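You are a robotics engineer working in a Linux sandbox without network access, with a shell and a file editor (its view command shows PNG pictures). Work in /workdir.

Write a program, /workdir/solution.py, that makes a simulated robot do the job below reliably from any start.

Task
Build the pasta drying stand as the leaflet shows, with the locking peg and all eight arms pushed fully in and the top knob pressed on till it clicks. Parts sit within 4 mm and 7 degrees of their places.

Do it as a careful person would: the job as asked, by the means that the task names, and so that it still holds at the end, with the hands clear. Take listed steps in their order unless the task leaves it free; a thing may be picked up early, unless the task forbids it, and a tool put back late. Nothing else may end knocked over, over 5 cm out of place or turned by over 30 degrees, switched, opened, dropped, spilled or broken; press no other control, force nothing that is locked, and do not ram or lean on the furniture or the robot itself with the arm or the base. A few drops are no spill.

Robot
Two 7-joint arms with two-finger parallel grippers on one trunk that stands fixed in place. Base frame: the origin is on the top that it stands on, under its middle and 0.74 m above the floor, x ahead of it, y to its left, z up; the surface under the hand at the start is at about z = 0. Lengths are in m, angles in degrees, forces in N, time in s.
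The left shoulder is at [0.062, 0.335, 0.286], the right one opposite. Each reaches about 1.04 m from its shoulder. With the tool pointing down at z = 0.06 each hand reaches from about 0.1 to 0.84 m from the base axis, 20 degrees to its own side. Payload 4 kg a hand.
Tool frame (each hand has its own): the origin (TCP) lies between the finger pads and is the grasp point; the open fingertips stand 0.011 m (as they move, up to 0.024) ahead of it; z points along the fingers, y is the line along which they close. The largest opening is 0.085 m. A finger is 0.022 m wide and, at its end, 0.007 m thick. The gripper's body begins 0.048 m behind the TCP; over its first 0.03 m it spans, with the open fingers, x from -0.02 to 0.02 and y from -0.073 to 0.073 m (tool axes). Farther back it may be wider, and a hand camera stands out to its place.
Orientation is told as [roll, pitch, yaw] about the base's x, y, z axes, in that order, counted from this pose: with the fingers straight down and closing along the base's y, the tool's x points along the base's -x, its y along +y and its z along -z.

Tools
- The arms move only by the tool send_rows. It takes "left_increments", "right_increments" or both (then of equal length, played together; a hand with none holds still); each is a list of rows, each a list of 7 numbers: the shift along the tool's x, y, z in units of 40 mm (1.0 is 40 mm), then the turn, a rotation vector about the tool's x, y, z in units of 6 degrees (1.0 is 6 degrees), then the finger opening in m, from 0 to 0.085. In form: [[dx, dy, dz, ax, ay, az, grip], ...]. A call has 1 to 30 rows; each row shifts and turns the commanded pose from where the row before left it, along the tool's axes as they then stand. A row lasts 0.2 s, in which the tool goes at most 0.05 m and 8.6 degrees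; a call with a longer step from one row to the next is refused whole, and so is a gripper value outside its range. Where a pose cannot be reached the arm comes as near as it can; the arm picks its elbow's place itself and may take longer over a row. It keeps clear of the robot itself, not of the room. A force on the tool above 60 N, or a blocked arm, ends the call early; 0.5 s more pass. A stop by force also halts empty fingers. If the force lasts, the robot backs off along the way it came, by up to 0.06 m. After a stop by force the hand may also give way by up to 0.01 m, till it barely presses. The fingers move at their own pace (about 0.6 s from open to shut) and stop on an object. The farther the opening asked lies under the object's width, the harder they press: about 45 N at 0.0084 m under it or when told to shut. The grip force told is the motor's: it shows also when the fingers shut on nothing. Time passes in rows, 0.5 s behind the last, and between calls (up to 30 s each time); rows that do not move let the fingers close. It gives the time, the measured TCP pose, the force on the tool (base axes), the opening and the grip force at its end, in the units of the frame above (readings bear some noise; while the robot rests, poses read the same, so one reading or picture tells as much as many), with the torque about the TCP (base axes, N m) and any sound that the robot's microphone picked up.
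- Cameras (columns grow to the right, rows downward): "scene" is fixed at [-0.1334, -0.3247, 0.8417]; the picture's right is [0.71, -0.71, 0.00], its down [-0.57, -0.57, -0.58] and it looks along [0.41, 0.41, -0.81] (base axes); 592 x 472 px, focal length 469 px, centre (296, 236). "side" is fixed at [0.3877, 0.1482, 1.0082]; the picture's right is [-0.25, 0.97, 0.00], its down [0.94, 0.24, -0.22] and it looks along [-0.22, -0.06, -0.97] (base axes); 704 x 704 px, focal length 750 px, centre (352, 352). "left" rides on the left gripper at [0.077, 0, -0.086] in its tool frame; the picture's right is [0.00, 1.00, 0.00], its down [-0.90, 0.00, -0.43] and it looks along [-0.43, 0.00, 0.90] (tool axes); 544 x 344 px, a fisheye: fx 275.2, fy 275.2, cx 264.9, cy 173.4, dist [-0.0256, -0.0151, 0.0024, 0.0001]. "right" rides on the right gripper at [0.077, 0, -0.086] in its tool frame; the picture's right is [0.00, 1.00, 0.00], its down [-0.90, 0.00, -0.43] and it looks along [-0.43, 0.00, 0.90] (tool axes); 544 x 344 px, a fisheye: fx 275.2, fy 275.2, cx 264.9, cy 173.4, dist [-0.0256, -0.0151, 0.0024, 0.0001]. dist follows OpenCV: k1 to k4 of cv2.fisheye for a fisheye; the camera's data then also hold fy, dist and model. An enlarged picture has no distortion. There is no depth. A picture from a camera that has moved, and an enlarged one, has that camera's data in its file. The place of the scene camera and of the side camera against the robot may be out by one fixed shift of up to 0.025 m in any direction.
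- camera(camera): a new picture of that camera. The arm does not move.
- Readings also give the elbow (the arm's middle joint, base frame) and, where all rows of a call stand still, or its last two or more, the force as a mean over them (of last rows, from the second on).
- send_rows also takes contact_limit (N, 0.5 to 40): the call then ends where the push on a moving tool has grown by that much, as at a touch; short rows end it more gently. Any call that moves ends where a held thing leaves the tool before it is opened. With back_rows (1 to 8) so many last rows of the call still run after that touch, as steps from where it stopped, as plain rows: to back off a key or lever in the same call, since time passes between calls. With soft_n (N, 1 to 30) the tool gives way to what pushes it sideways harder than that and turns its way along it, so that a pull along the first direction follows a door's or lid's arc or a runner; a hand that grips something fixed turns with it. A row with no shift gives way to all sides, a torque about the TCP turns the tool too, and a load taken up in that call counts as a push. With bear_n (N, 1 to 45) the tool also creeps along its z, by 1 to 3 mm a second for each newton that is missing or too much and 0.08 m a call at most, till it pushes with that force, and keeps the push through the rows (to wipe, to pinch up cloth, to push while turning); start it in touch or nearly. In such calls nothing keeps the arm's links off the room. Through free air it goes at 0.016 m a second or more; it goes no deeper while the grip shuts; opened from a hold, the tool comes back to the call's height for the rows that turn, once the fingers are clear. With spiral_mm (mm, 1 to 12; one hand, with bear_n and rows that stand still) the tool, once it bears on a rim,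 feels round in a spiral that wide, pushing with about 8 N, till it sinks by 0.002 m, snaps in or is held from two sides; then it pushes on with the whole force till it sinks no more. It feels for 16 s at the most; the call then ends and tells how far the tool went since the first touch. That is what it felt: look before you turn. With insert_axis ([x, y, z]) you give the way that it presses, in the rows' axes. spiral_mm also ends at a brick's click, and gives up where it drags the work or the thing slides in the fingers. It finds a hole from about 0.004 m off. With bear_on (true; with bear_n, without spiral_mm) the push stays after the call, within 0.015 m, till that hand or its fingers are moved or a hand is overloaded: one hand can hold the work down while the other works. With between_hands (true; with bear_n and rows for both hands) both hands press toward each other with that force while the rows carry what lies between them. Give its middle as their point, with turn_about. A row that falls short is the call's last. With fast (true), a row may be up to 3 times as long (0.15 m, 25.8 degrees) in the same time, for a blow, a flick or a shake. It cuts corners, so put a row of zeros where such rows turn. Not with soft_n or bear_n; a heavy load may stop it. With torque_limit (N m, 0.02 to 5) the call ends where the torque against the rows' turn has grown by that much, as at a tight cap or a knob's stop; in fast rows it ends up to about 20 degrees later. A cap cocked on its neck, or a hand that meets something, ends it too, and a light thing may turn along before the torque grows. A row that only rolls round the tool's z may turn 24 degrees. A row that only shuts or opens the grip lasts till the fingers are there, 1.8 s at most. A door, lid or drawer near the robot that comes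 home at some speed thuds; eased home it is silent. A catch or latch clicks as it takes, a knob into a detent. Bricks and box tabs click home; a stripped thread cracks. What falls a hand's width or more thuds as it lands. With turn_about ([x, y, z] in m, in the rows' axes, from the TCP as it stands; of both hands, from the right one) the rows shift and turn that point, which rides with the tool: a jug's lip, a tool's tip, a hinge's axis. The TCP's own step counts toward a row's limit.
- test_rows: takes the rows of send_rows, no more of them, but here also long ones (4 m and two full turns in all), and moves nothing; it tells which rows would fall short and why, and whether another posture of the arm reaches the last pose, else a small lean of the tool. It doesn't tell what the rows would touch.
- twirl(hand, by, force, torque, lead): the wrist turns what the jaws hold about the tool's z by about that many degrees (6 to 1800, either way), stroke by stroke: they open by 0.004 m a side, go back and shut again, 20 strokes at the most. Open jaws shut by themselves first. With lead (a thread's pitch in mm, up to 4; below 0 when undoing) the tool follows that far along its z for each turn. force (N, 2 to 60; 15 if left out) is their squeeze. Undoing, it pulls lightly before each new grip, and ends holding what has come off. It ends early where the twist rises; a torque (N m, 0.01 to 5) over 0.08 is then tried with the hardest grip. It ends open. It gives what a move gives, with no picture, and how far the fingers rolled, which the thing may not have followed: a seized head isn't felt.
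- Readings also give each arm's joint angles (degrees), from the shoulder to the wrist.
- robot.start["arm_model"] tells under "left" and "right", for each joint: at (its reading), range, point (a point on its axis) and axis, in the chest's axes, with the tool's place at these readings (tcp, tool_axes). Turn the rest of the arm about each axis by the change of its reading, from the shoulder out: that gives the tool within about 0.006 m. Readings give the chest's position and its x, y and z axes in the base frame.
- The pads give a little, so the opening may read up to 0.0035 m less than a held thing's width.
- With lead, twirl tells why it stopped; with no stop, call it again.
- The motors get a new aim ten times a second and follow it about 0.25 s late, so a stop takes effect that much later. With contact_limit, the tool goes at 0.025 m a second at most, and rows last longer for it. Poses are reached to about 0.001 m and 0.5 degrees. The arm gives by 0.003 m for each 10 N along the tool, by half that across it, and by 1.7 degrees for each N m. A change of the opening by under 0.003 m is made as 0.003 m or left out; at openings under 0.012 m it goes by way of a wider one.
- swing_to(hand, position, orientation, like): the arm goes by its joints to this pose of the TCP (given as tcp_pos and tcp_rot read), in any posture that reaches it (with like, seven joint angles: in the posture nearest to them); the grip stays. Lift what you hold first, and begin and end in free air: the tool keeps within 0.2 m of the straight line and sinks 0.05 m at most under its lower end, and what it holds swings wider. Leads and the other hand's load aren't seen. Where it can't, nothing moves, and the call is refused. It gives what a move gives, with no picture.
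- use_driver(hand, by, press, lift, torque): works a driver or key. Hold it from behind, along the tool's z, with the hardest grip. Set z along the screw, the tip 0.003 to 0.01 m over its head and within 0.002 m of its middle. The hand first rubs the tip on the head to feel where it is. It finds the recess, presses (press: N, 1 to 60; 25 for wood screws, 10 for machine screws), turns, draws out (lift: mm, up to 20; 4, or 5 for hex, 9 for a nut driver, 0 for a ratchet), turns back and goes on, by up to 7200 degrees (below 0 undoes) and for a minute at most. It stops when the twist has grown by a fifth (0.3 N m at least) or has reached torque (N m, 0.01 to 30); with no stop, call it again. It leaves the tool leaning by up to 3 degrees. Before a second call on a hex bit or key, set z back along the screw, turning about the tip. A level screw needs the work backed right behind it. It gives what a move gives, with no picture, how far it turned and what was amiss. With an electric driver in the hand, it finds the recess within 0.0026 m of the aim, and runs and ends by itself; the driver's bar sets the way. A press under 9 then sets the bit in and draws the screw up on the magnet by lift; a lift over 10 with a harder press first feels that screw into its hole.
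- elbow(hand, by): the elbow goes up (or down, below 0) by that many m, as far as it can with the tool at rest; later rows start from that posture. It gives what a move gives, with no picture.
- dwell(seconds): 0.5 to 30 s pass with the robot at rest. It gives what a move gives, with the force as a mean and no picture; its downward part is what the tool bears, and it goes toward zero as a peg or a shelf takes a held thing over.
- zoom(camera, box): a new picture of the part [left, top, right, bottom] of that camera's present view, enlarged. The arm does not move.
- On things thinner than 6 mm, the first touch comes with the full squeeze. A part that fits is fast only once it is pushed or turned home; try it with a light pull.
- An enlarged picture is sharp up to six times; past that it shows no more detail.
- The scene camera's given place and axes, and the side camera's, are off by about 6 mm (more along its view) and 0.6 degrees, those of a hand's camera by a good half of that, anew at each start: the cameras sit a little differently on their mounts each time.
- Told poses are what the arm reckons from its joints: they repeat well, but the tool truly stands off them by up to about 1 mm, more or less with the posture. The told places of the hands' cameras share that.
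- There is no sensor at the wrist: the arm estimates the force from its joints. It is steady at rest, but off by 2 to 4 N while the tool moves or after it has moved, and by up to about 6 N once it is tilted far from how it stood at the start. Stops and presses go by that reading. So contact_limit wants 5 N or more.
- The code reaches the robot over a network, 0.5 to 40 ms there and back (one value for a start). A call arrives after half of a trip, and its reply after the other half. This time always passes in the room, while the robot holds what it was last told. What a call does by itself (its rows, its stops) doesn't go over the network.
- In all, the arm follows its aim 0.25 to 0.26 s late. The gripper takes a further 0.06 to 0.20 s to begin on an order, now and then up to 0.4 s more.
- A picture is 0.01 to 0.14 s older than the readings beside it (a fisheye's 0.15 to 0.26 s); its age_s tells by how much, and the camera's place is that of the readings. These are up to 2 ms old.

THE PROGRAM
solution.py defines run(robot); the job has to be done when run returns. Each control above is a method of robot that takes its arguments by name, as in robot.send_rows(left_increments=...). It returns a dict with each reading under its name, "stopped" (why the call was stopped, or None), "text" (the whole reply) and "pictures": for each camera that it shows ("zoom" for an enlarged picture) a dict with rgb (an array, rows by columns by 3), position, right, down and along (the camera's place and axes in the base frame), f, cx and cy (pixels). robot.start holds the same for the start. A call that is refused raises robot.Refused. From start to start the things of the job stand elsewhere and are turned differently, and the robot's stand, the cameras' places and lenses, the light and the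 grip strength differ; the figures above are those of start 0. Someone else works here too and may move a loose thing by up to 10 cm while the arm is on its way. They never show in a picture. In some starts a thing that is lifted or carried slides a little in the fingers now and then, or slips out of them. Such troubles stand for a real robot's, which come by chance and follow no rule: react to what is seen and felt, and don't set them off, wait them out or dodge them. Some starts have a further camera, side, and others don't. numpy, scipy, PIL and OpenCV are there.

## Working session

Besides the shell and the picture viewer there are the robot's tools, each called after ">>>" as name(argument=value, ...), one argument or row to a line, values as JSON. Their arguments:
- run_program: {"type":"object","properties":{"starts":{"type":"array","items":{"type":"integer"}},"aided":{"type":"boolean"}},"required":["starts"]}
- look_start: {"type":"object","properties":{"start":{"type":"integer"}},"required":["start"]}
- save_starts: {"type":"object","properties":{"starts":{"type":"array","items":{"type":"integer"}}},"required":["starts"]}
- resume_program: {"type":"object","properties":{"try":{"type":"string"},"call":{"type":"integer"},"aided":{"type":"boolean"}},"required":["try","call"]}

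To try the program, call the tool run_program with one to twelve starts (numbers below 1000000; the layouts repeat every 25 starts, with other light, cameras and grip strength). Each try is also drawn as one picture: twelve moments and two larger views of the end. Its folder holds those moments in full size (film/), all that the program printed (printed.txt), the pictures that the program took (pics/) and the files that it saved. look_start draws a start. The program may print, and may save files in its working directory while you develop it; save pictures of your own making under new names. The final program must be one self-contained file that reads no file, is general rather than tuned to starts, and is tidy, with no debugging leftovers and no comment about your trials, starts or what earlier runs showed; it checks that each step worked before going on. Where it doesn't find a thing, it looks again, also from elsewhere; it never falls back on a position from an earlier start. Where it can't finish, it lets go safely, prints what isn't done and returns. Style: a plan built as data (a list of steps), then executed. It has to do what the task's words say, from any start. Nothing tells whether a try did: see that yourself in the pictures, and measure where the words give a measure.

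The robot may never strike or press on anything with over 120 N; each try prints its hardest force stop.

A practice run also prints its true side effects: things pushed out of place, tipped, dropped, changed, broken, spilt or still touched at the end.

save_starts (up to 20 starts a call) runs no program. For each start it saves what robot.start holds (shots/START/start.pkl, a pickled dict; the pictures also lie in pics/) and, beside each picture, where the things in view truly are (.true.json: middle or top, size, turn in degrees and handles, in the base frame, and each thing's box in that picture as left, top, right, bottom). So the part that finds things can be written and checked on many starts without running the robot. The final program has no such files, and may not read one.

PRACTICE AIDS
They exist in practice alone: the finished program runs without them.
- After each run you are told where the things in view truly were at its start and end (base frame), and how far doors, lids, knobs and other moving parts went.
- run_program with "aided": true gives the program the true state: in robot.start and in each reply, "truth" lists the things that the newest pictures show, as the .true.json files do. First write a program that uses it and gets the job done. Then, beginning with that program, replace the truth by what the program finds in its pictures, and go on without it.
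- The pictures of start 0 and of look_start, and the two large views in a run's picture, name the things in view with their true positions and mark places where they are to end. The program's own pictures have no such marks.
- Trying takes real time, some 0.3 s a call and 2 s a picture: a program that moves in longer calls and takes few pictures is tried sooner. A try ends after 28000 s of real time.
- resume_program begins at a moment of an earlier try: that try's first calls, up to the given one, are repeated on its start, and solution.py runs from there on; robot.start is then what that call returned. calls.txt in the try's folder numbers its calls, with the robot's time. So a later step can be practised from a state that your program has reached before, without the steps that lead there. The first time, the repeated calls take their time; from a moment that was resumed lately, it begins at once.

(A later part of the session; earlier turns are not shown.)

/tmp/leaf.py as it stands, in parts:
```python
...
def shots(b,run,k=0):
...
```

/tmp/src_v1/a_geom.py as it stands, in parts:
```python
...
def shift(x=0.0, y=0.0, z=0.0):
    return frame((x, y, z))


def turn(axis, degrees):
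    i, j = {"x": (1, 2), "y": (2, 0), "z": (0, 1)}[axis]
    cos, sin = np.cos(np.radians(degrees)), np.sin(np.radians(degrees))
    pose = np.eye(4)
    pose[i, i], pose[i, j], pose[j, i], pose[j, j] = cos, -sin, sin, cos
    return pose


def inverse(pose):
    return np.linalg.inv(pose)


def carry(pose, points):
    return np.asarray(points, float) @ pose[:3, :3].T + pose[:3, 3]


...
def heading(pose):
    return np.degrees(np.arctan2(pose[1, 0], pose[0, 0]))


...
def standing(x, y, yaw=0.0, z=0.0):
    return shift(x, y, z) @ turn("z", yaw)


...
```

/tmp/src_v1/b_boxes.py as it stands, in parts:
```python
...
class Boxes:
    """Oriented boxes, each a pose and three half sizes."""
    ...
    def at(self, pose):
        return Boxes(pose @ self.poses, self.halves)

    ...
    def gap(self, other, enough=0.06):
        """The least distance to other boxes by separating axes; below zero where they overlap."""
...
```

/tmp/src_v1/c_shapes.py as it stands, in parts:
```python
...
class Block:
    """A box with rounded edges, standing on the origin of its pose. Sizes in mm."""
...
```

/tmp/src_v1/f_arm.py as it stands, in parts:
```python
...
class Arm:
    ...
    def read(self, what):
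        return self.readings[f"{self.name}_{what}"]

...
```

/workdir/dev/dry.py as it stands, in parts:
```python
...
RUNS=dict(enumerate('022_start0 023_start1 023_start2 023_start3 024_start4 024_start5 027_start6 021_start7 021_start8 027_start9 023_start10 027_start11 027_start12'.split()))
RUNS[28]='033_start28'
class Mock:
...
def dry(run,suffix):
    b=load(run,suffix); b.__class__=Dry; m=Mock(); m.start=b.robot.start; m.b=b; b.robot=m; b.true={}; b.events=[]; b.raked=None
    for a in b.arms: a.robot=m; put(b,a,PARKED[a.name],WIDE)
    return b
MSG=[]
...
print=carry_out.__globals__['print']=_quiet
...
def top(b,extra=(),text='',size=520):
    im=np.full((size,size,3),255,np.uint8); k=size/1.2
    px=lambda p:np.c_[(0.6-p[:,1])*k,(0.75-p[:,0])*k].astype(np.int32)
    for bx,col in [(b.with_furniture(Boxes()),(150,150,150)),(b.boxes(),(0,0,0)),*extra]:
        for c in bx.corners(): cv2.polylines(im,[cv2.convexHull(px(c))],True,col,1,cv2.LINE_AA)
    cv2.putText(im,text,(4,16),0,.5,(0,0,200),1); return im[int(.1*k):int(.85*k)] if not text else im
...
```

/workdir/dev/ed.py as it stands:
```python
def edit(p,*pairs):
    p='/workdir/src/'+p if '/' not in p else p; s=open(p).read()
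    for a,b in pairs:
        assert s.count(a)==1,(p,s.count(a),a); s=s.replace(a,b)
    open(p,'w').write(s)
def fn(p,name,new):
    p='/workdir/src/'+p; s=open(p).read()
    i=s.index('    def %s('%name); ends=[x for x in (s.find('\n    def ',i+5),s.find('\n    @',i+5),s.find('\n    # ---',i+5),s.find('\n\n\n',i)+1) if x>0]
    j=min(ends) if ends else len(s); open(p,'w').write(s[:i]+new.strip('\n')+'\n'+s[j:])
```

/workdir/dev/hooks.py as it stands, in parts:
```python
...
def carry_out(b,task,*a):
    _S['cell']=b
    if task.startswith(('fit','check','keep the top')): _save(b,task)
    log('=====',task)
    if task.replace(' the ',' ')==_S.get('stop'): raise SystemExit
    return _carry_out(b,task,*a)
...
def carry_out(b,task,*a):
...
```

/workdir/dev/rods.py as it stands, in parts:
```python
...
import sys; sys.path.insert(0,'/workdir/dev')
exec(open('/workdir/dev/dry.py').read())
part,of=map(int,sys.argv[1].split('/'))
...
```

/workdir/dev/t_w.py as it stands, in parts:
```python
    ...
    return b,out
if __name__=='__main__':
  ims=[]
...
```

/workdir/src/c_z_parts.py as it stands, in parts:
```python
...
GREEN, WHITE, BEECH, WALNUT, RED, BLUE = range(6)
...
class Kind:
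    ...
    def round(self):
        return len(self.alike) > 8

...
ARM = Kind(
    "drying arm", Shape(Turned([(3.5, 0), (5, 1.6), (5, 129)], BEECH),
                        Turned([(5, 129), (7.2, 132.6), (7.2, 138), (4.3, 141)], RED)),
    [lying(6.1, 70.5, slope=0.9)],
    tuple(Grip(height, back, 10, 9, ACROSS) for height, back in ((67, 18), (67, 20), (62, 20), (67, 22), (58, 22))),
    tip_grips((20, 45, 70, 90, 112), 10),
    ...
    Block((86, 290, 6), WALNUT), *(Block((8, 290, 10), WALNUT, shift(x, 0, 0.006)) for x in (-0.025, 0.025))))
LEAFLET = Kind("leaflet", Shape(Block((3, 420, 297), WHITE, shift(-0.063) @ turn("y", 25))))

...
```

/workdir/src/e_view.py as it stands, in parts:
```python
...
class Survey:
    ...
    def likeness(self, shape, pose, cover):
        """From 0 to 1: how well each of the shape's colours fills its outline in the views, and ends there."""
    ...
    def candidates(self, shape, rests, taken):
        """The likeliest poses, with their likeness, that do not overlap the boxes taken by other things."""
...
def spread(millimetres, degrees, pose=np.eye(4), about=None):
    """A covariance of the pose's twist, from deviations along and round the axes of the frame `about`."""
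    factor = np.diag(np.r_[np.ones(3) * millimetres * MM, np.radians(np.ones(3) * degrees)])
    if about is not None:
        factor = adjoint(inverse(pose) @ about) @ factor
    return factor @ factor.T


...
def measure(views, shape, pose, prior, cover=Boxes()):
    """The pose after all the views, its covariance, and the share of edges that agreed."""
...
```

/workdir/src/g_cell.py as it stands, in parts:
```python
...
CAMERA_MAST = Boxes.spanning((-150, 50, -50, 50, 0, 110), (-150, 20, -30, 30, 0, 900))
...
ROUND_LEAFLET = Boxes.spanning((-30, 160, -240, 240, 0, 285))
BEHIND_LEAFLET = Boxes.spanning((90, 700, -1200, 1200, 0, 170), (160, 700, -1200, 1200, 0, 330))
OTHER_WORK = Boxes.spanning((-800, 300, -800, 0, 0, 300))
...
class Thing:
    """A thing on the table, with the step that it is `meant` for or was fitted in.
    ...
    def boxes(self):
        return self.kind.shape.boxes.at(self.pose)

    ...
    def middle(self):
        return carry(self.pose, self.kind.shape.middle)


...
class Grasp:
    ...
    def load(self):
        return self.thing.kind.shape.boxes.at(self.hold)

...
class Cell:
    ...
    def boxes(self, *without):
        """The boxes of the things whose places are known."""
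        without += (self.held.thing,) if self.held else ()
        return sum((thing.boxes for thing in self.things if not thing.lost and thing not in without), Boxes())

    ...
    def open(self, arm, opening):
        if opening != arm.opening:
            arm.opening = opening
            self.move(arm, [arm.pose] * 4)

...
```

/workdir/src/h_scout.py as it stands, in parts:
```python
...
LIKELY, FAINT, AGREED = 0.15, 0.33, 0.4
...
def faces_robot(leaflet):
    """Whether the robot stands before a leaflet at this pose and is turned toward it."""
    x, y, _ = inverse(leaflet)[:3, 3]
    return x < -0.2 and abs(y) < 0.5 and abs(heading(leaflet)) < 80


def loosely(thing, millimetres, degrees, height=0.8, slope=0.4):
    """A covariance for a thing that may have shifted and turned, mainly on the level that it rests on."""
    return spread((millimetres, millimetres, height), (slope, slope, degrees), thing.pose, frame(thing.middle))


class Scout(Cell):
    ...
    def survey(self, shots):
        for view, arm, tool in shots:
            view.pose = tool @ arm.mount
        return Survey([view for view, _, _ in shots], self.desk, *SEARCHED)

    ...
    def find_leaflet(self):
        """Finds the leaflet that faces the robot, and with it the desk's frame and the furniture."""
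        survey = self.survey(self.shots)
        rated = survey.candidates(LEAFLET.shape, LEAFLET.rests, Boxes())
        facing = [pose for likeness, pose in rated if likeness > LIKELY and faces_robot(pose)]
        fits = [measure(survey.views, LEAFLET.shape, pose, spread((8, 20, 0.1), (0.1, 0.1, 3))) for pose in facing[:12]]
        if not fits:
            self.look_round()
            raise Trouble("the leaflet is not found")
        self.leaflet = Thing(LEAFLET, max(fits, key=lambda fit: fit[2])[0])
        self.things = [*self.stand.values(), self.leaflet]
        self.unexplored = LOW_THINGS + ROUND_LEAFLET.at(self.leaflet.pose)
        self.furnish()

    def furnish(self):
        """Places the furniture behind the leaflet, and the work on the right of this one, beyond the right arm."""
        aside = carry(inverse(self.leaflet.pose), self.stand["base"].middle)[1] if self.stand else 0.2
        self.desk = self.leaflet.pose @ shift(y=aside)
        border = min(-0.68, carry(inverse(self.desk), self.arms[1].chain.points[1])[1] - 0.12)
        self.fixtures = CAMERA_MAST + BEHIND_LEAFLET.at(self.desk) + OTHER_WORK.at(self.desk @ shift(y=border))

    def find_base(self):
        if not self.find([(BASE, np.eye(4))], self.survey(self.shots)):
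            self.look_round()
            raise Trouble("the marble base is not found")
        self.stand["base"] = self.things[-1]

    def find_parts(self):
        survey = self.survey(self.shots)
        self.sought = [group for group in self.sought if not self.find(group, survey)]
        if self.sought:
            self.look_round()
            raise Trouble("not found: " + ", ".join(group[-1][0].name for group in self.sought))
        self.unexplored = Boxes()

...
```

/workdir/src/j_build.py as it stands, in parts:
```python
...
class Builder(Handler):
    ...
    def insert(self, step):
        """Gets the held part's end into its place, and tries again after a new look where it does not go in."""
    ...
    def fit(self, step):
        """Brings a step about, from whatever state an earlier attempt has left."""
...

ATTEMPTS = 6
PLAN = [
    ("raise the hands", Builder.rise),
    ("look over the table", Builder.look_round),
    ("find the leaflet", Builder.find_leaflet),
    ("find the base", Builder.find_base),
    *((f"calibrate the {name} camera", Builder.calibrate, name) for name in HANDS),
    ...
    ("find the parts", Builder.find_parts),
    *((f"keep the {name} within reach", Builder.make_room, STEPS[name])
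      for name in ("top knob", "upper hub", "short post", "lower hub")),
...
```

View /tmp/a.png

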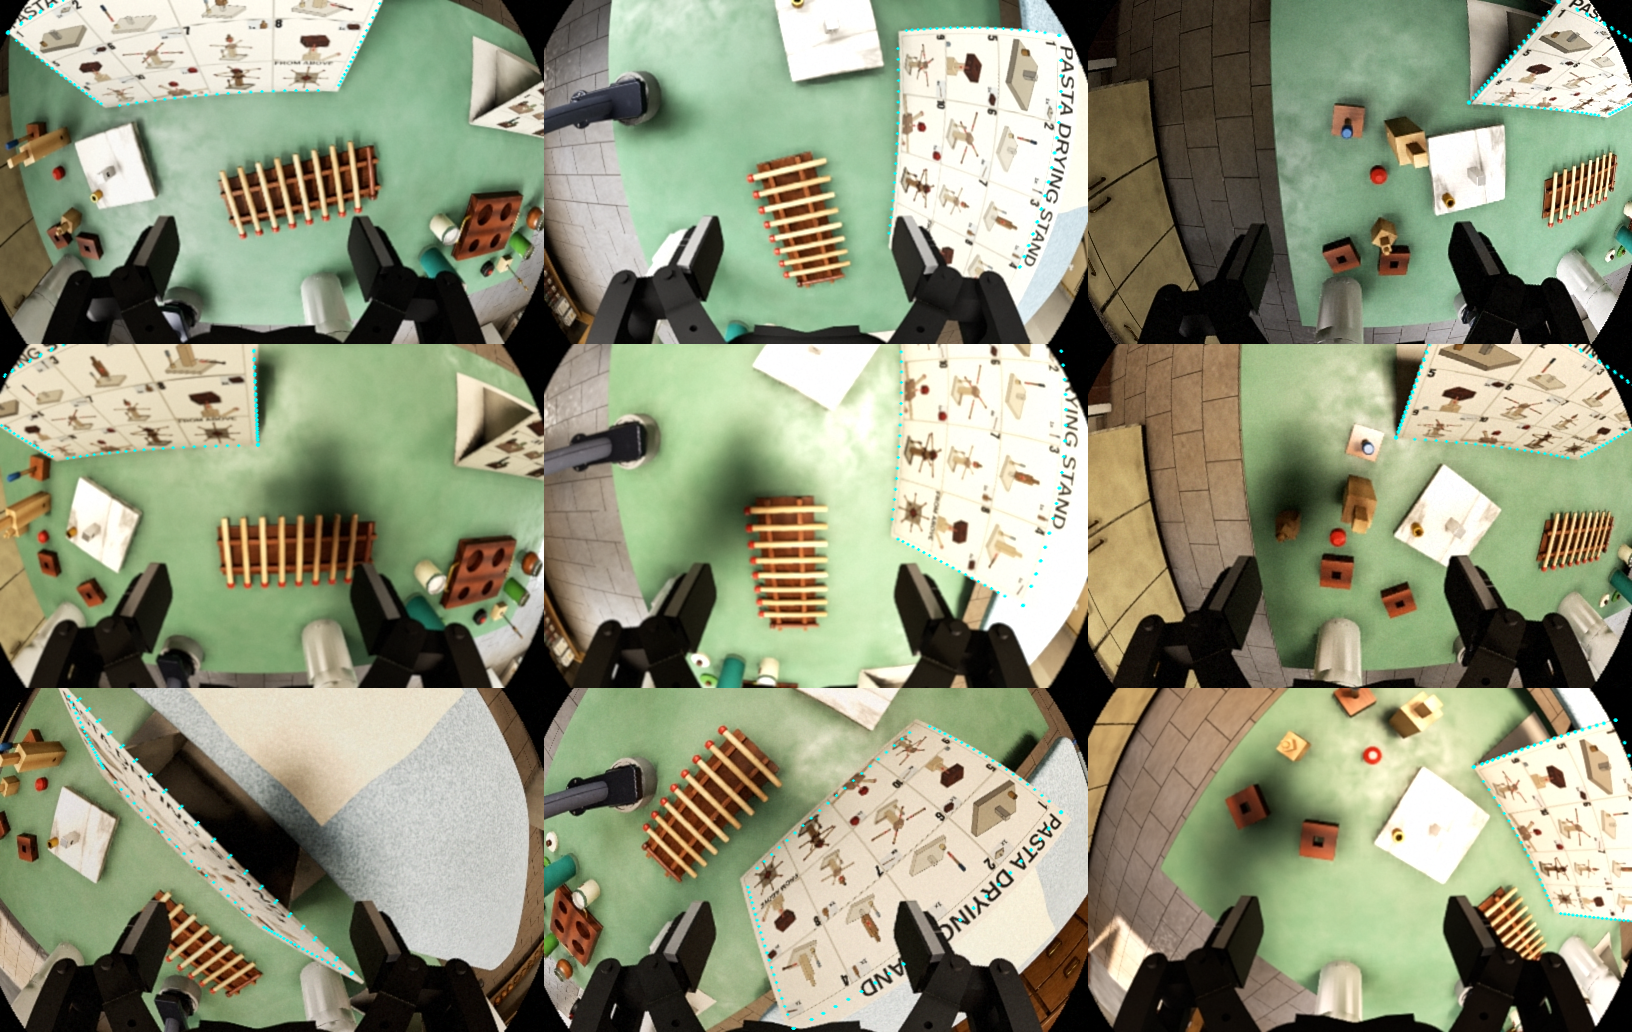

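```bash
cd /workdir/dev && PYTHONPATH=. python3 - <<'E'
from ed import *
edit('c_z_parts.py',('Block((3, 420, 297), WHITE, shift(-0.063) @ turn("y", 25))','Block((3, 421, 308), WHITE, shift(-0.063) @ turn("y", 29.5))'))
E
cd ..; export OMP_NUM_THREADS=1; python3 /tmp/leaf.py 0 > /tmp/o0 2>&1 & python3 /tmp/leaf.py 1 > /tmp/o1 2>&1; wait; cat /tmp/o0 /tmp/o1
```

```text
16 12 known [497.  25.] 3 | (394 -96 -47 s0.41 l0.37) (395 -96 -46 s0.38 l0.26) (357 -133 -46 s0.22 l0.28) (315 -174 -46 s0.20 l0.24) (292 -199 -45 s0.20 l0.28) 5s
14 10 known [497.  25.] 3 | (547 -177 4 s0.43 l0.47) (550 -231 4 s0.24 l0.24) (552 -276 3 s0.21 l0.26) (540 -67 4 s0.21 l0.29) (542 -12 1 s0.20 l0.25) 5s
12 12 known [ 485. -146.] -8 | (485 -145 -8 s0.49 l0.28) (485 -145 -8 s0.49 l0.50) (485 -145 -8 s0.49 l0.25) (485 -145 -8 s0.49 l0.30) (493 -90 -8 s0.26 l0.31) 5s
10 10 known [ 502. -165.] -1 | (503 -167 -0 s0.34 l0.44) (521 -424 0 s0.23 l0.21) (503 -60 -0 s0.16 l0.28) (504 39 -2 s0.14 l0.24) (504 39 -2 s0.14 l0.27) 5s
8 12 known [ 504. -107.] -2 | (500 -102 -1 s0.45 l0.29) (501 -102 -1 s0.45 l0.48) (501 -102 -1 s0.45 l0.17) (502 -45 -1 s0.26 l0.34) (502 -23 -1 s0.25 l0.28) 5s
6 12 known [ 457. -151.] -7 | (456 -150 -6 s0.48 l0.43) (470 -41 -7 s0.27 l0.28) (477 20 -7 s0.25 l0.26) (475 9 -6 s0.24 l0.24) (450 -212 -6 s0.24 l0.28) 5s
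4 12 known [480. -40.] -3 | (470 -42 -2 s0.35 l0.25) (471 -34 -3 s0.33 l0.40) (471 -34 -3 s0.33 l0.28) (471 -34 -3 s0.33 l0.29) (471 -34 -3 s0.33 l0.27) 5s
2 7 known [449. -60.] -1 | (444 -55 -0 s0.42 l0.35) (444 -55 -0 s0.42 l0.26) (444 7 -0 s0.24 l0.25) (443 -131 -1 s0.22 l0.23) (443 -132 -1 s0.22 l0.20) 4s
0 12 known [497.  25.] 3 | (500 28 3 s0.35 l0.32) (500 28 3 s0.34 l0.24) (489 191 4 s0.22 l0.26) (488 191 4 s0.21 l0.23) (494 96 4 s0.21 l0.20) 5s
15 10 known [497.  25.] 3 | (519 -171 -11 s0.49 l0.24) (519 -171 -11 s0.49 l0.30) (519 -171 -11 s0.49 l0.49) (519 -171 -11 s0.49 l0.27) (530 -115 -11 s0.28 l0.33) 4s
13 11 known [497.  25.] 3 | (489 -170 3 s0.29 l0.46) (489 -170 2 s0.29 l0.26) (484 -12 3 s0.24 l0.25) (526 -166 2 s0.22 l0.17) (493 -220 2 s0.20 l0.25) 4s
11 10 known [549. -92.] -3 | (545 -89 -2 s0.57 l0.29) (545 -89 -2 s0.57 l0.31) (545 -89 -2 s0.57 l0.48) (548 -29 -2 s0.29 l0.32) (549 -8 -2 s0.24 l0.26) 5s
9 10 known [530.   2.] 7 | (530 2 7 s0.51 l0.42) (530 2 7 s0.51 l0.30) (538 -67 7 s0.23 l0.33) (538 -71 7 s0.21 l0.28) (511 161 5 s0.20 l0.28) 4s
7 11 known [537.  17.] -1 | (536 18 -1 s0.45 l0.24) (536 18 -1 s0.44 l0.42) (536 18 -1 s0.44 l0.30) (547 29 2 s0.23 l0.17) (537 184 -1 s0.22 l0.24) 5s
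5 10 known [ 545. -112.] 2 | (541 -108 2 s0.49 l0.48) (541 -108 2 s0.49 l0.25) (539 -53 2 s0.31 l0.36) (538 -32 2 s0.29 l0.32) (543 -166 2 s0.28 l0.30) 5s
3 7 known [499. -57.] 0 | (501 -54 -1 s0.34 l0.40) (503 27 -0 s0.19 l0.30) (522 -45 6 s0.19 l0.21) (503 116 -1 s0.18 l0.26) (502 -114 -1 s0.16 l0.25) 4s
1 11 known [ 539. -172.] 5 | (531 -170 5 s0.51 l0.24) (531 -170 5 s0.51 l0.45) (536 -223 5 s0.25 l0.28) (541 -278 5 s0.23 l0.24) (517 -15 5 s0.22 l0.24) 5s
```

```bash
cd /workdir/dev && PYTHONPATH=. python3 - <<'E'
from ed import *
edit('g_cell.py',('''BEHIND_LEAFLET = ''','''BEFORE_LEAFLET = LEAFLET.shape.boxes.at(shift(-0.064) @ turn("y", -2) @ shift(0.063))
BEHIND_LEAFLET = '''))
edit('h_scout.py',
('''        self.fixtures = CAMERA_MAST + BEHIND_LEAFLET.at(self.desk) + OTHER_WORK.at(self.desk @ shift(y=border))
''','''        self.fixtures = (CAMERA_MAST + (BEFORE_LEAFLET + BEHIND_LEAFLET).at(self.leaflet.pose)
                         + OTHER_WORK.at(self.desk @ shift(y=border)))
'''),
('''        survey = self.survey(self.shots)
        rated = survey.candidates(LEAFLET.shape, LEAFLET.rests, Boxes())
        facing = [pose for likeness, pose in rated if likeness > LIKELY and faces_robot(pose)]
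        fits = [measure(survey.views, LEAFLET.shape, pose, spread((8, 20, 0.1), (0.1, 0.1, 3))) for pose in facing[:12]]
''','''        survey, shape = self.survey(self.shots), LEAFLET.shape
        rated = survey.candidates(shape, LEAFLET.rests, Boxes())
        facing = [pose for likeness, pose in rated if likeness > LIKELY and faces_robot(pose)]
        fits = [measure(survey.views, shape, pose, spread((8, 20, 0.1), (0.1, 0.1, 3))) for pose in facing[:12]]
'''),
('''        self.leaflet = Thing(LEAFLET, max(fits, key=lambda fit: fit[2])[0])
''','''        self.leaflet = Thing(LEAFLET, max(fits, key=lambda fit: fit[2] + survey.likeness(shape, fit[0], Boxes()))[0])
'''))
E
cd ..; cat > /tmp/off.py <<'E'
__name__='x'; exec(open('/tmp/leaf.py').read())
for L in map(int,sys.argv[1].split(',')):
    b=load(RUNS[0],'keep_top_knob_within_reach'); b.desk=shift(.56,.14); b.things=[]; b.stand={}; b.shots=shots(b,'037_start%d'%L)
    def confirm(thing,prior,sides=1):
        p,_,s=measure([v for v,_,_ in b.shots],thing.kind.shape,thing.pose,loosely(thing,2,3),b.boxes()); thing.pose=p; return True
    b.confirm=confirm; b.look_round=lambda:None
    b.find_leaflet(); b.find_base(); b.find_leaflet(); b.find_parts()
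    print(L,[(t.kind.name,(t.middle[:2]*1e3).round().tolist(),round(heading(t.pose))) for t in b.things if t.kind is not ARM],real=1)
    d=pickle.load(open(glob.glob(f'/workdir/runs/{RUNS[0]}/state_*_keep_top_knob_within_reach.pkl')[0],'rb'))
    d['things']=[(t.kind.name,t.pose,False,None,None) for t in b.things]; os.makedirs(f'/workdir/runs/x{L}',exist_ok=True); pickle.dump(d,open(f'/workdir/runs/x{L}/state_0_keep_top_knob_within_reach.pkl','wb'))
    cv2.imwrite(f'/tmp/t{L}.png',top(b,[],'L%d'%L,800))
E
export OMP_NUM_THREADS=1; python3 /tmp/off.py 16,13 > /tmp/o0 2>&1 & python3 /tmp/off.py 14,15 > /tmp/o1 2>&1; wait; cat /tmp/o0 /tmp/o1
sed -i "s/^RUNS\[28\]='033_start28'/RUNS[28]='033_start28'; RUNS.update({k:'x%d'%k for k in (13,14,15,16)})/" dev/dry.py
python3 dev/full.py 0/2 0,1 16 > /tmp/o0 2>&1 & python3 dev/full.py 1/2 0,1 16 > /tmp/o1 2>&1; wait; cat /tmp/o0 /tmp/o1
```

```text
16 [('marble base', [402.0, 164.0], -120), ('leaflet', [403.0, -106.0], -47), ('rack', [140.0, -64.0], -46), ('locking peg', [47.0, -153.0], 134), ("wand's block", [616.0, 298.0], 35), ('noodle wand', [616.0, 298.0], 35), ('tall post', [574.0, 222.0], -48), ('top knob', [521.0, 270.0], 163), ('short post', [534.0, 396.0], 137), ('hub', [443.0, 480.0], -71), ('hub', [380.0, 360.0], 80)]
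13 [('marble base', [300.0, 83.0], -79), ('leaflet', [502.0, -170.0], 3), ('rack', [225.0, -245.0], 25), ('locking peg', [279.0, -361.0], -155), ("wand's block", [461.0, 337.0], -166), ('noodle wand', [461.0, 337.0], -166), ('tall post', [437.0, 212.0], 27), ('top knob', [316.0, 267.0], 63), ('short post', [369.0, 331.0], -91), ('hub', [199.0, 325.0], -159), ('hub', [204.0, 237.0], 3)]
14 [('marble base', [349.0, 108.0], -83), ('leaflet', [560.0, -176.0], 4), ('rack', [323.0, -283.0], -26), ('locking peg', [266.0, -398.0], 154), ("wand's block", [522.0, 283.0], 164), ('noodle wand', [522.0, 283.0], 164), ('tall post', [516.0, 161.0], 3), ('top knob', [409.0, 225.0], 124), ('short post', [276.0, 347.0], 74), ('hub', [240.0, 251.0], -22), ('hub', [203.0, 160.0], -177)]
15 [('marble base', [295.0, 100.0], -88), ('leaflet', [531.0, -174.0], -11), ('rack', [209.0, -273.0], -11), ('locking peg', [185.0, -399.0], 169), ("wand's block", [478.0, 305.0], 63), ('noodle wand', [478.0, 305.0], 63), ('tall post', [474.0, 134.0], -104), ('top knob', [263.0, 240.0], 169), ('short post', [362.0, 358.0], 168), ('hub', [192.0, 347.0], -4), ('hub', [138.0, 196.0], -2)]
OK   16 0 ['fit locking peg take:l down take:l']  calls 273 rows 2370 93s
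OK   16 1 ['keep top knob take:l down', 'fit locking peg take:l down take:r']  calls 288 rows 2543 113s
```

```bash
cd /workdir && cat > dev/turned.py <<'E'
# turned.py PART/OF cases: the whole job, dry, with the robot turned against the table
import sys; sys.path.insert(0,'/workdir/dev')
exec(open('/workdir/dev/dry.py').read())
carry_out.__globals__["ATTEMPTS"]=3
def turned(L,h,k=0):
    b=dry(RUNS[L],'keep_top_knob_within_reach'); g=np.random.default_rng([L,h+180,k]); old=[t.pose for t in b.things]; desk=b.desk
    solid=CAMERA_MAST+b.arms[0].column+b.arms[1].column
    for _ in range(4000):
        R=standing(g.uniform(-.6,-.25),g.uniform(-.55,.3),-h)   # robot in the desk frame
        feet=carry(R,[(0,0,0),(.062,.335,0),(.062,-.335,0)])
        if feet[:,0].min()<-.59 or feet[:,0].max()>.05 or feet[:,1].max()>.28 or feet[:,1].min()<-.6: continue
        M=inverse(R)@inverse(desk)
        for t,p in zip(b.things,old): t.pose=M@p
        P=np.array([t.middle for t in b.things if t.kind.grips]); r=np.hypot(*P[:,:2].T)
        if r.max()<.72 and P[:,0].min()>.02 and b.boxes().gap(solid)>.03 and np.hypot(*b.things[0].middle[:2])>.26:
            b.furnish(); return b
if __name__=='__main__':
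  part,of=map(int,sys.argv[1].split('/'))
  for L,h,k in [tuple(map(int,c.split(':'))) for c in sys.argv[2].split(',')][part::of]:
    b=turned(L,h,k); t0=time.process_time(); out=[]; MSG.clear(); ok=True
    if b is None: print('none',L,h,k,real=1); continue
    cv2.imwrite('/tmp/S%d_%d_%d.png'%(L,h,k),top(b,[],'L%d %d %d'%(L,h,k),600))
    for task in PLAN:
        if ok and task[0].startswith(('keep','fit','take')):
            b.events.clear(); ok=carry_out(b,*task)
            if not ok or 'down' in b.events or 'rake' in b.events: out.append(task[0].replace(' the','').replace(' within reach','')+' '+' '.join(b.events))
    if not ok: cv2.imwrite('/tmp/F%d_%d_%d.png'%(L,h,k),top(b,[],'L%d %d %d'%(L,h,k),800))
    print('OK  ' if ok else 'FAIL',L,h,k,out,sorted(set(MSG)) or '','calls',b.robot.calls,'rows',b.robot.rows,'%.0fs'%(time.process_time()-t0),real=1)
E
cat > /tmp/show.py <<'E'
__name__='x'; exec(open('/workdir/dev/turned.py').read())
ims=[top(dry(RUNS[16],'keep_top_knob_within_reach'),[],'16',400)]
for h in(-60,-45,-25,25,35,45):
  for L in(0,3,5,8,10,14):
    b=turned(L,h); print(L,h,b is not None,end='; ',real=1)
    if b and len(ims)<20 and L in (0,5,8,14): ims.append(top(b,[],'L%d %d'%(L,h),400))
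ims+=[ims[0]*0]*(20-len(ims)); cv2.imwrite('/tmp/a.png',np.vstack([np.hstack(ims[i:i+5]) for i in range(0,20,5)]))
E
OMP_NUM_THREADS=1 python3 /tmp/show.py
```

```text
0 -60 False; 3 -60 False; 5 -60 False; 8 -60 False; 10 -60 False; 14 -60 False; 0 -45 False; 3 -45 False; 5 -45 False; 8 -45 False; 10 -45 False; 14 -45 False; 0 -25 True; 3 -25 True; 5 -25 False; 8 -25 True; 10 -25 False; 14 -25 False; 0 25 False; 3 25 False; 5 25 False; 8 25 False; 10 25 False; 14 25 False; 0 35 False; 3 35 False; 5 35 False; 8 35 False; 10 35 False; 14 35 False; 0 45 False; 3 45 False; 5 45 False; 8 45 False; 10 45 False; 14 45 False; 
```

View /tmp/a.png

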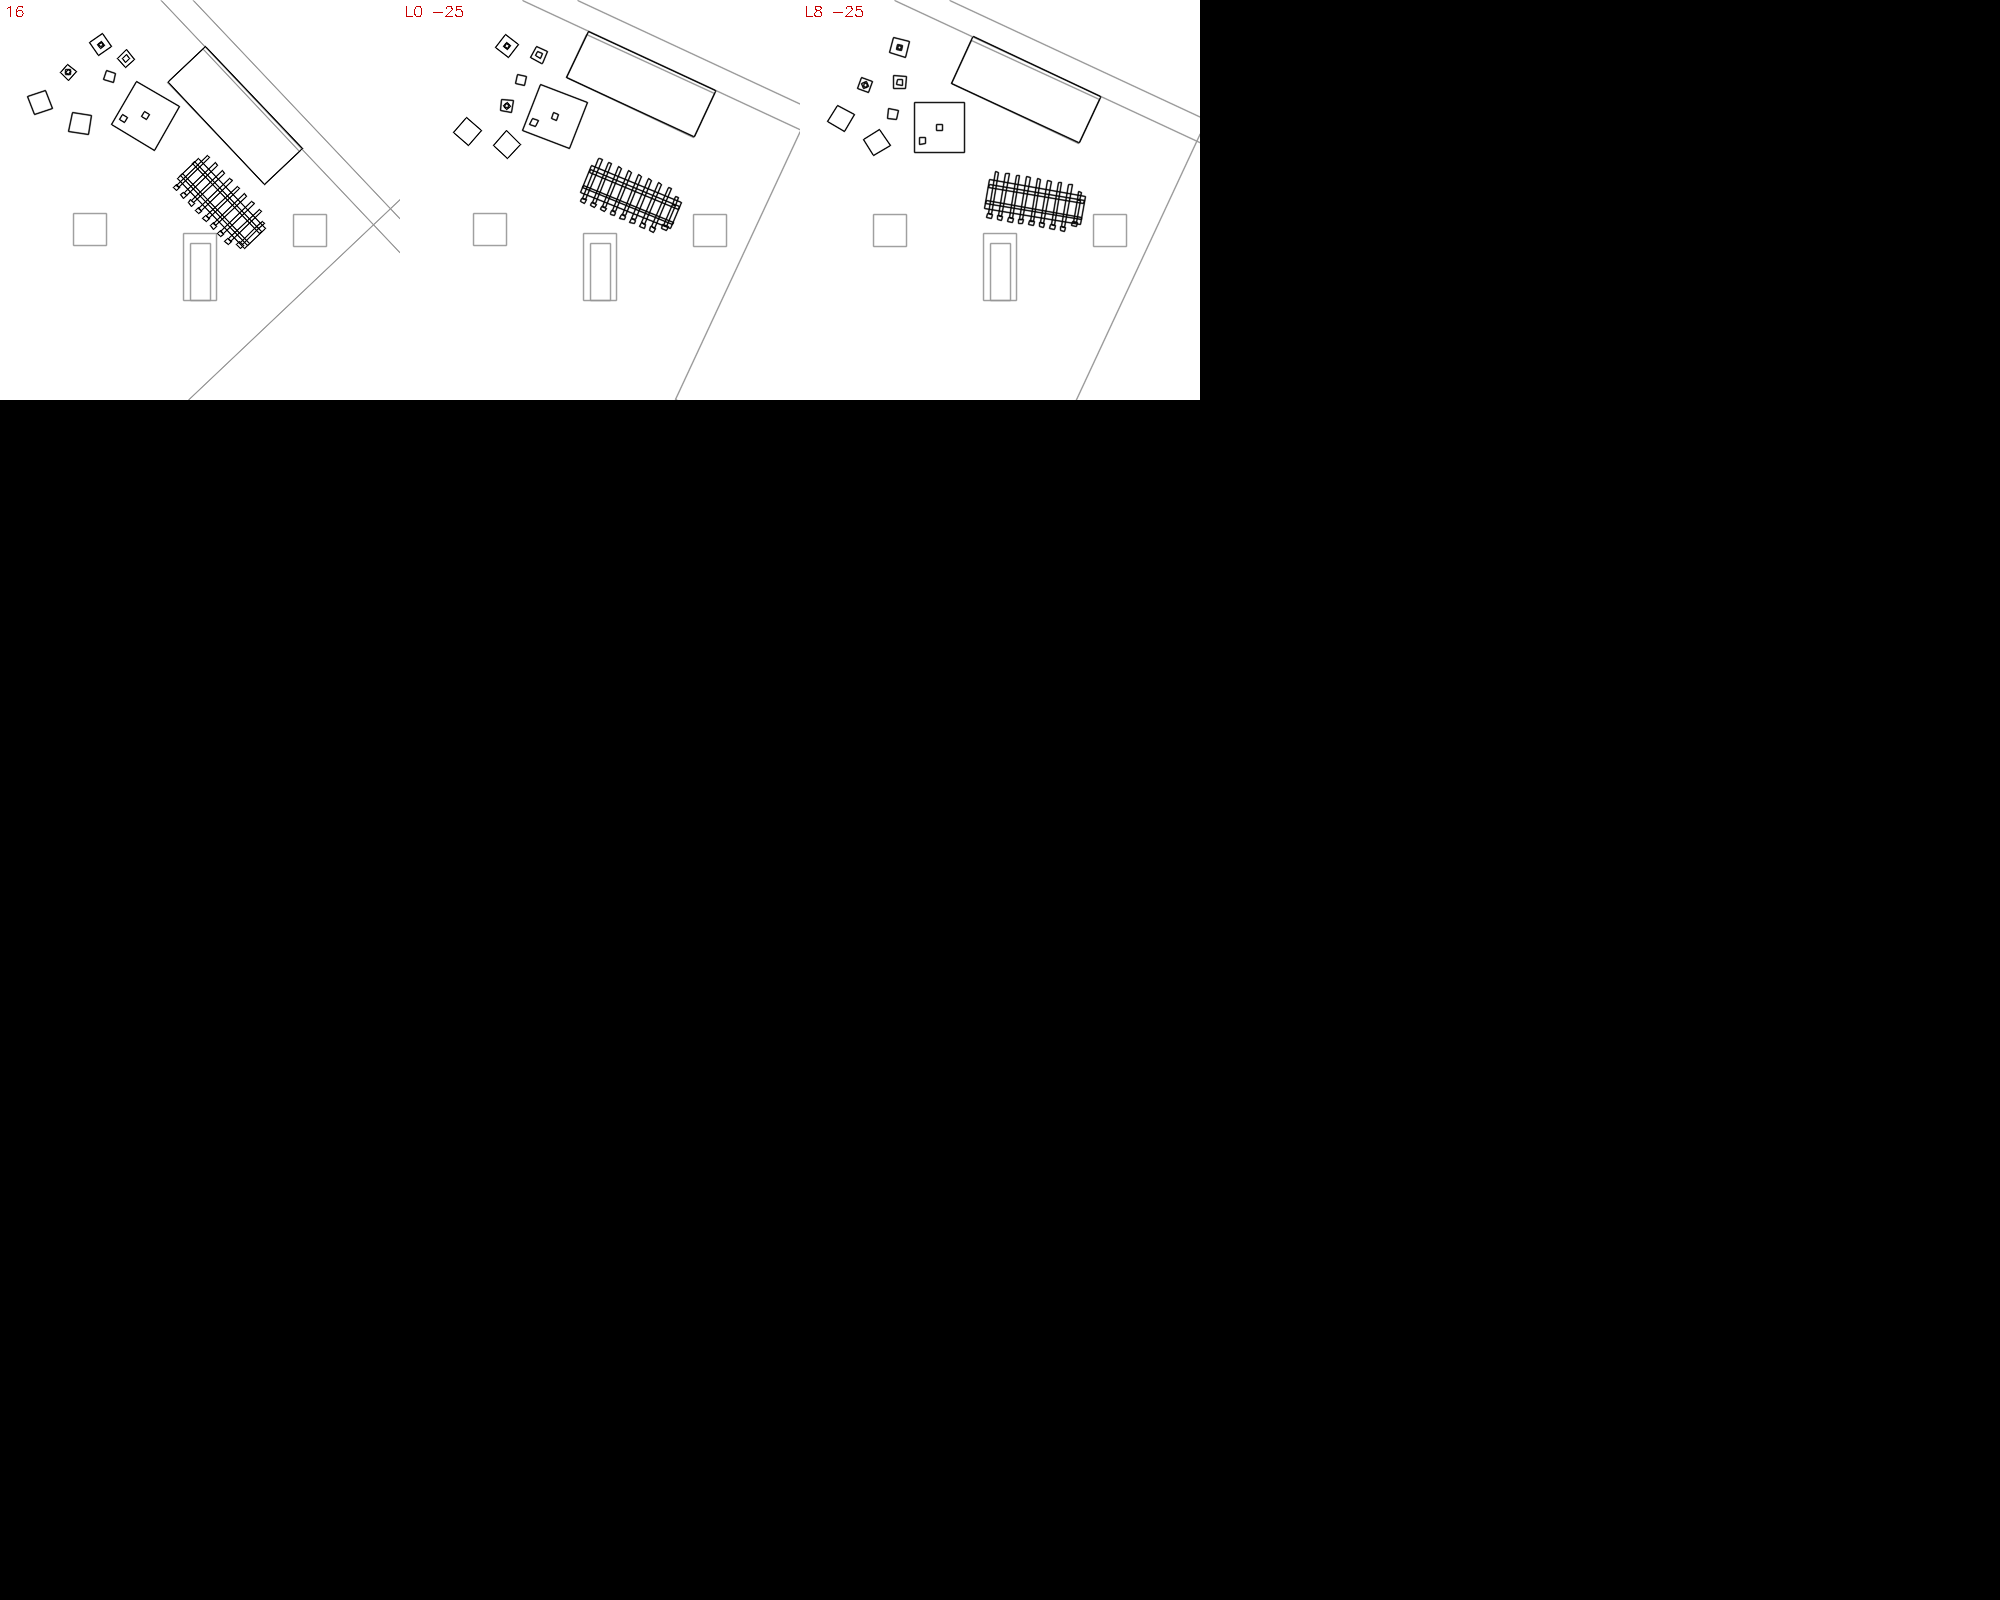

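```bash
cd /workdir && sed -i 's/r.max()<.72 and P\[:,0\].min()>.02 and b.boxes().gap(solid)>.03/r.max()<.76 and P[:,0].min()>.0 and b.boxes().gap(solid)>.012/; s/feet\[:,0\].min()<-.59/feet[:,0].min()<-.61/; s/feet\[:,1\].max()>.28/feet[:,1].max()>.3/' dev/turned.py && cat > /tmp/show.py <<'E'
__name__='x'; exec(open('/workdir/dev/turned.py').read())
ims=[];C=[]
for h in(-55,-45,-30,20,30,45):
  n=0
  for L in range(17):
    if n>=4: break
    b=turned(L,h)
    if b: n+=1; C.append('%d:%d:0'%(L,h)); ims.append(top(b,[],'L%d %d'%(L,h),380))
print(','.join(C),real=1)
ims+=[ims[0]*0]*(-len(ims)%5); cv2.imwrite('/tmp/a.png',np.vstack([np.hstack(ims[i:i+5]) for i in range(0,len(ims),5)]))
E
OMP_NUM_THREADS=1 python3 /tmp/show.py
```

```text
6:-55:0,11:-55:0,12:-55:0,16:-55:0,1:-45:0,2:-45:0,4:-45:0,5:-45:0,0:-30:0,1:-30:0,2:-30:0,3:-30:0,1:20:0,2:20:0,3:20:0,4:20:0,0:30:0,10:30:0
```

View /tmp/a.png

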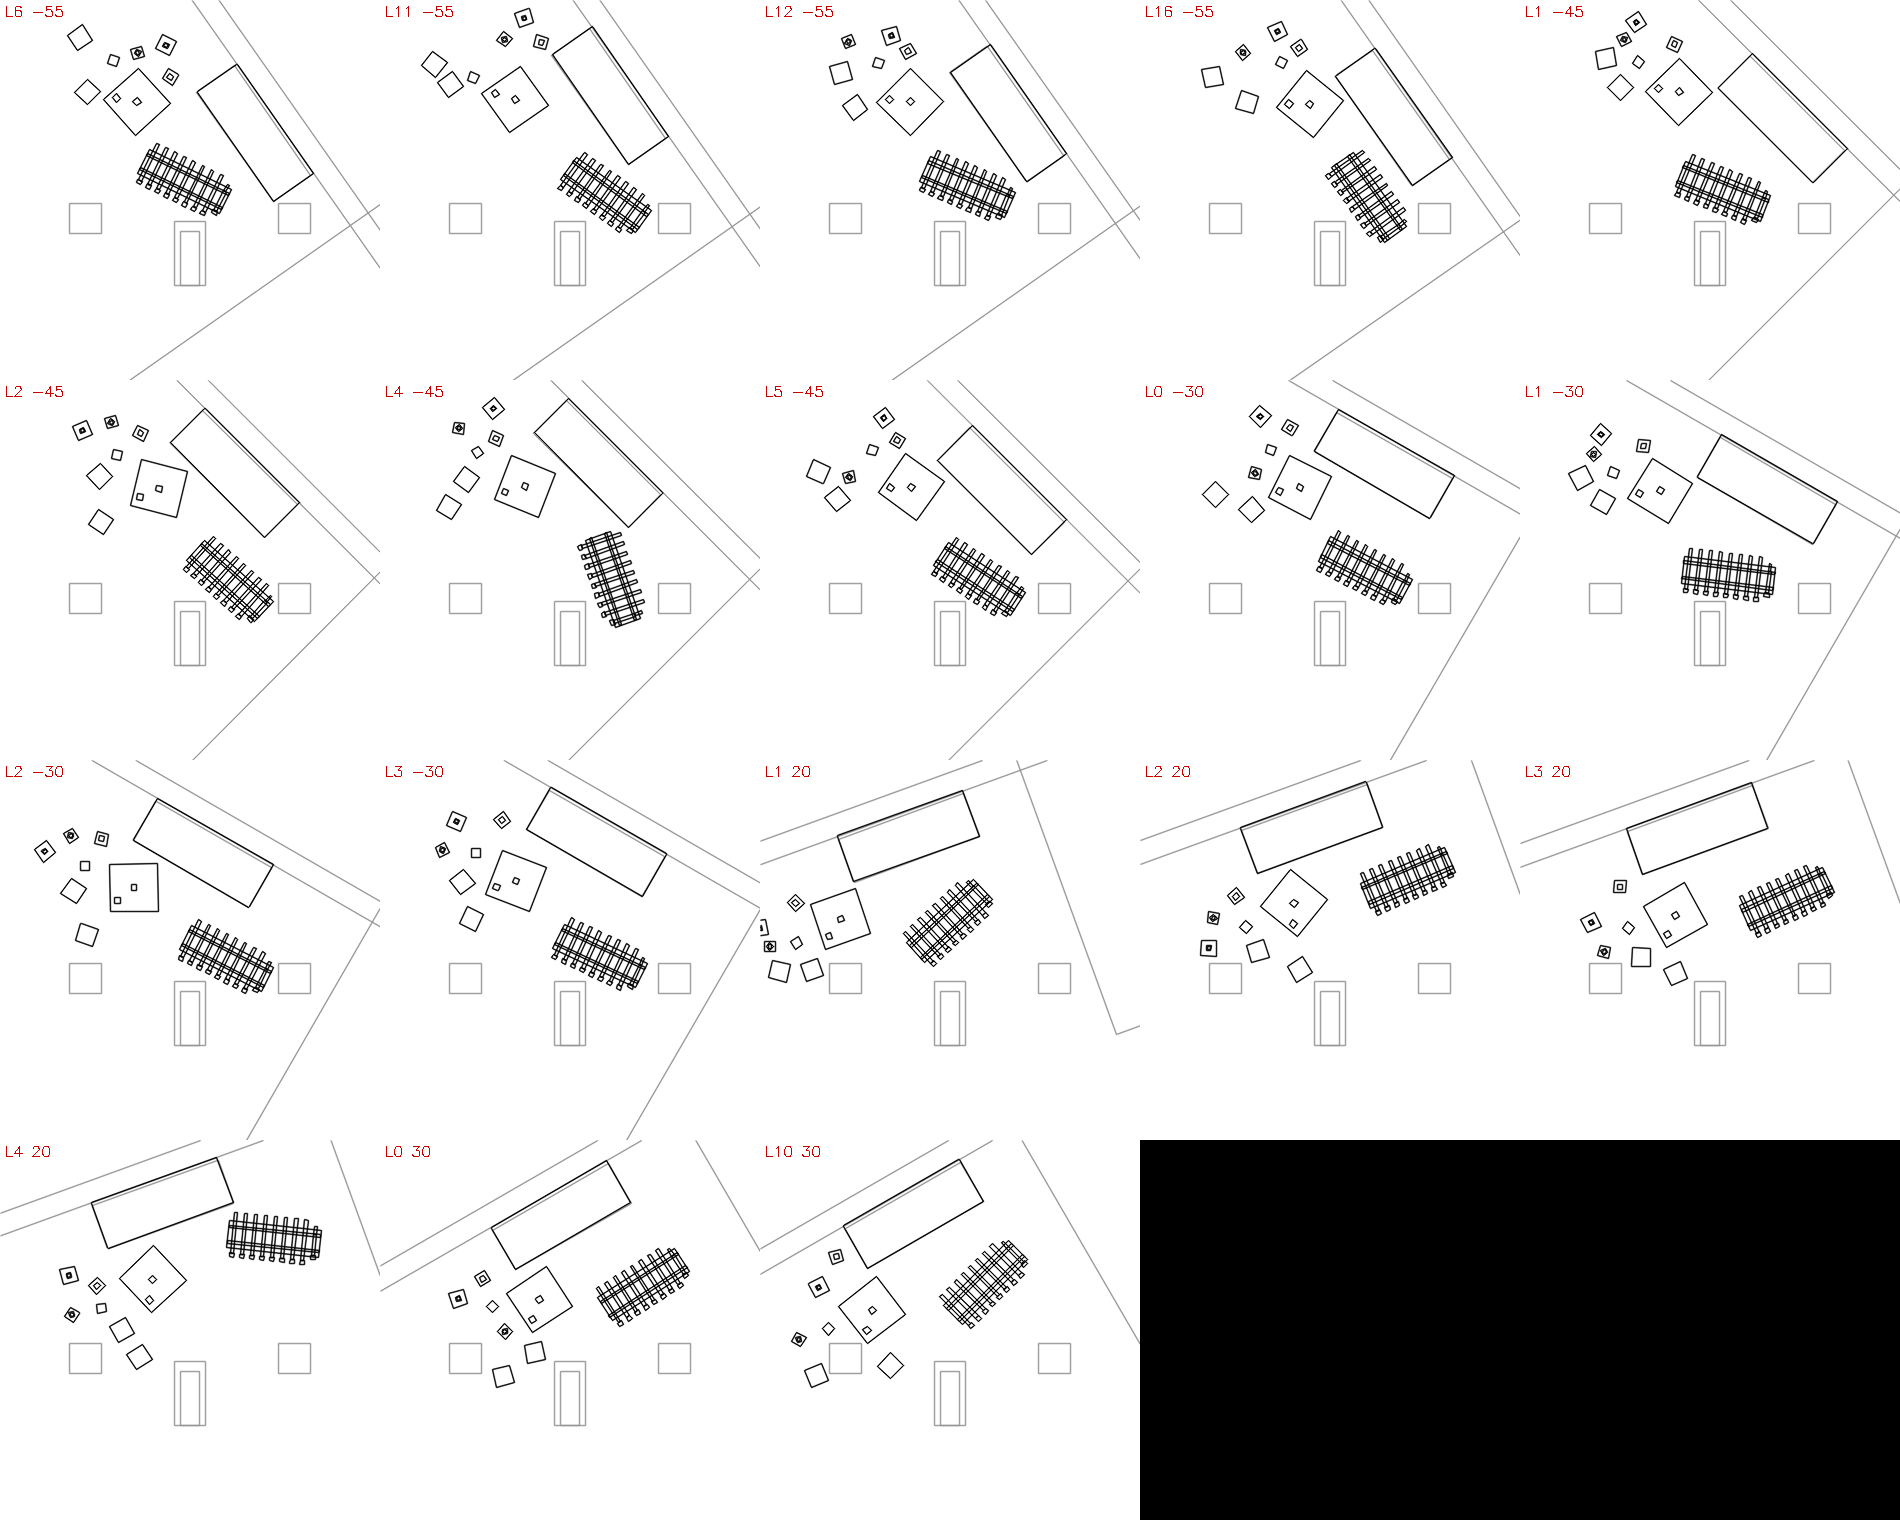

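```bash
cd /workdir && export OMP_NUM_THREADS=1; C=12:-55:0,1:-45:0,2:-45:0,5:-45:0,0:-30:0,3:-30:0,2:20:0,4:20:0,0:30:0,4:-45:0; timeout 560 python3 dev/turned.py 0/2 $C > /tmp/o0 2>&1 & timeout 560 python3 dev/turned.py 1/2 $C > /tmp/o1 2>&1; wait; cat /tmp/o0 /tmp/o1
```

```text
OK   12 -55 0 []  calls 262 rows 2264 74s
FAIL 2 -45 0 ['fit locking peg rake rake rake rake'] ['fit the locking peg: there is no way to get at the locking peg'] calls 53 rows 589 154s
OK   0 -30 0 ['fit locking peg rake take:l down take:r']  calls 296 rows 2765 128s
OK   2 20 0 []  calls 262 rows 2225 75s
OK   1 -45 0 []  calls 261 rows 2201 70s
OK   5 -45 0 ['fit locking peg rake rake take:l']  calls 300 rows 2949 160s
OK   3 -30 0 ['fit locking peg rake take:l down take:r']  calls 298 rows 2808 127s
OK   4 20 0 ['keep top knob take:r down']  calls 273 rows 2340 97s
```

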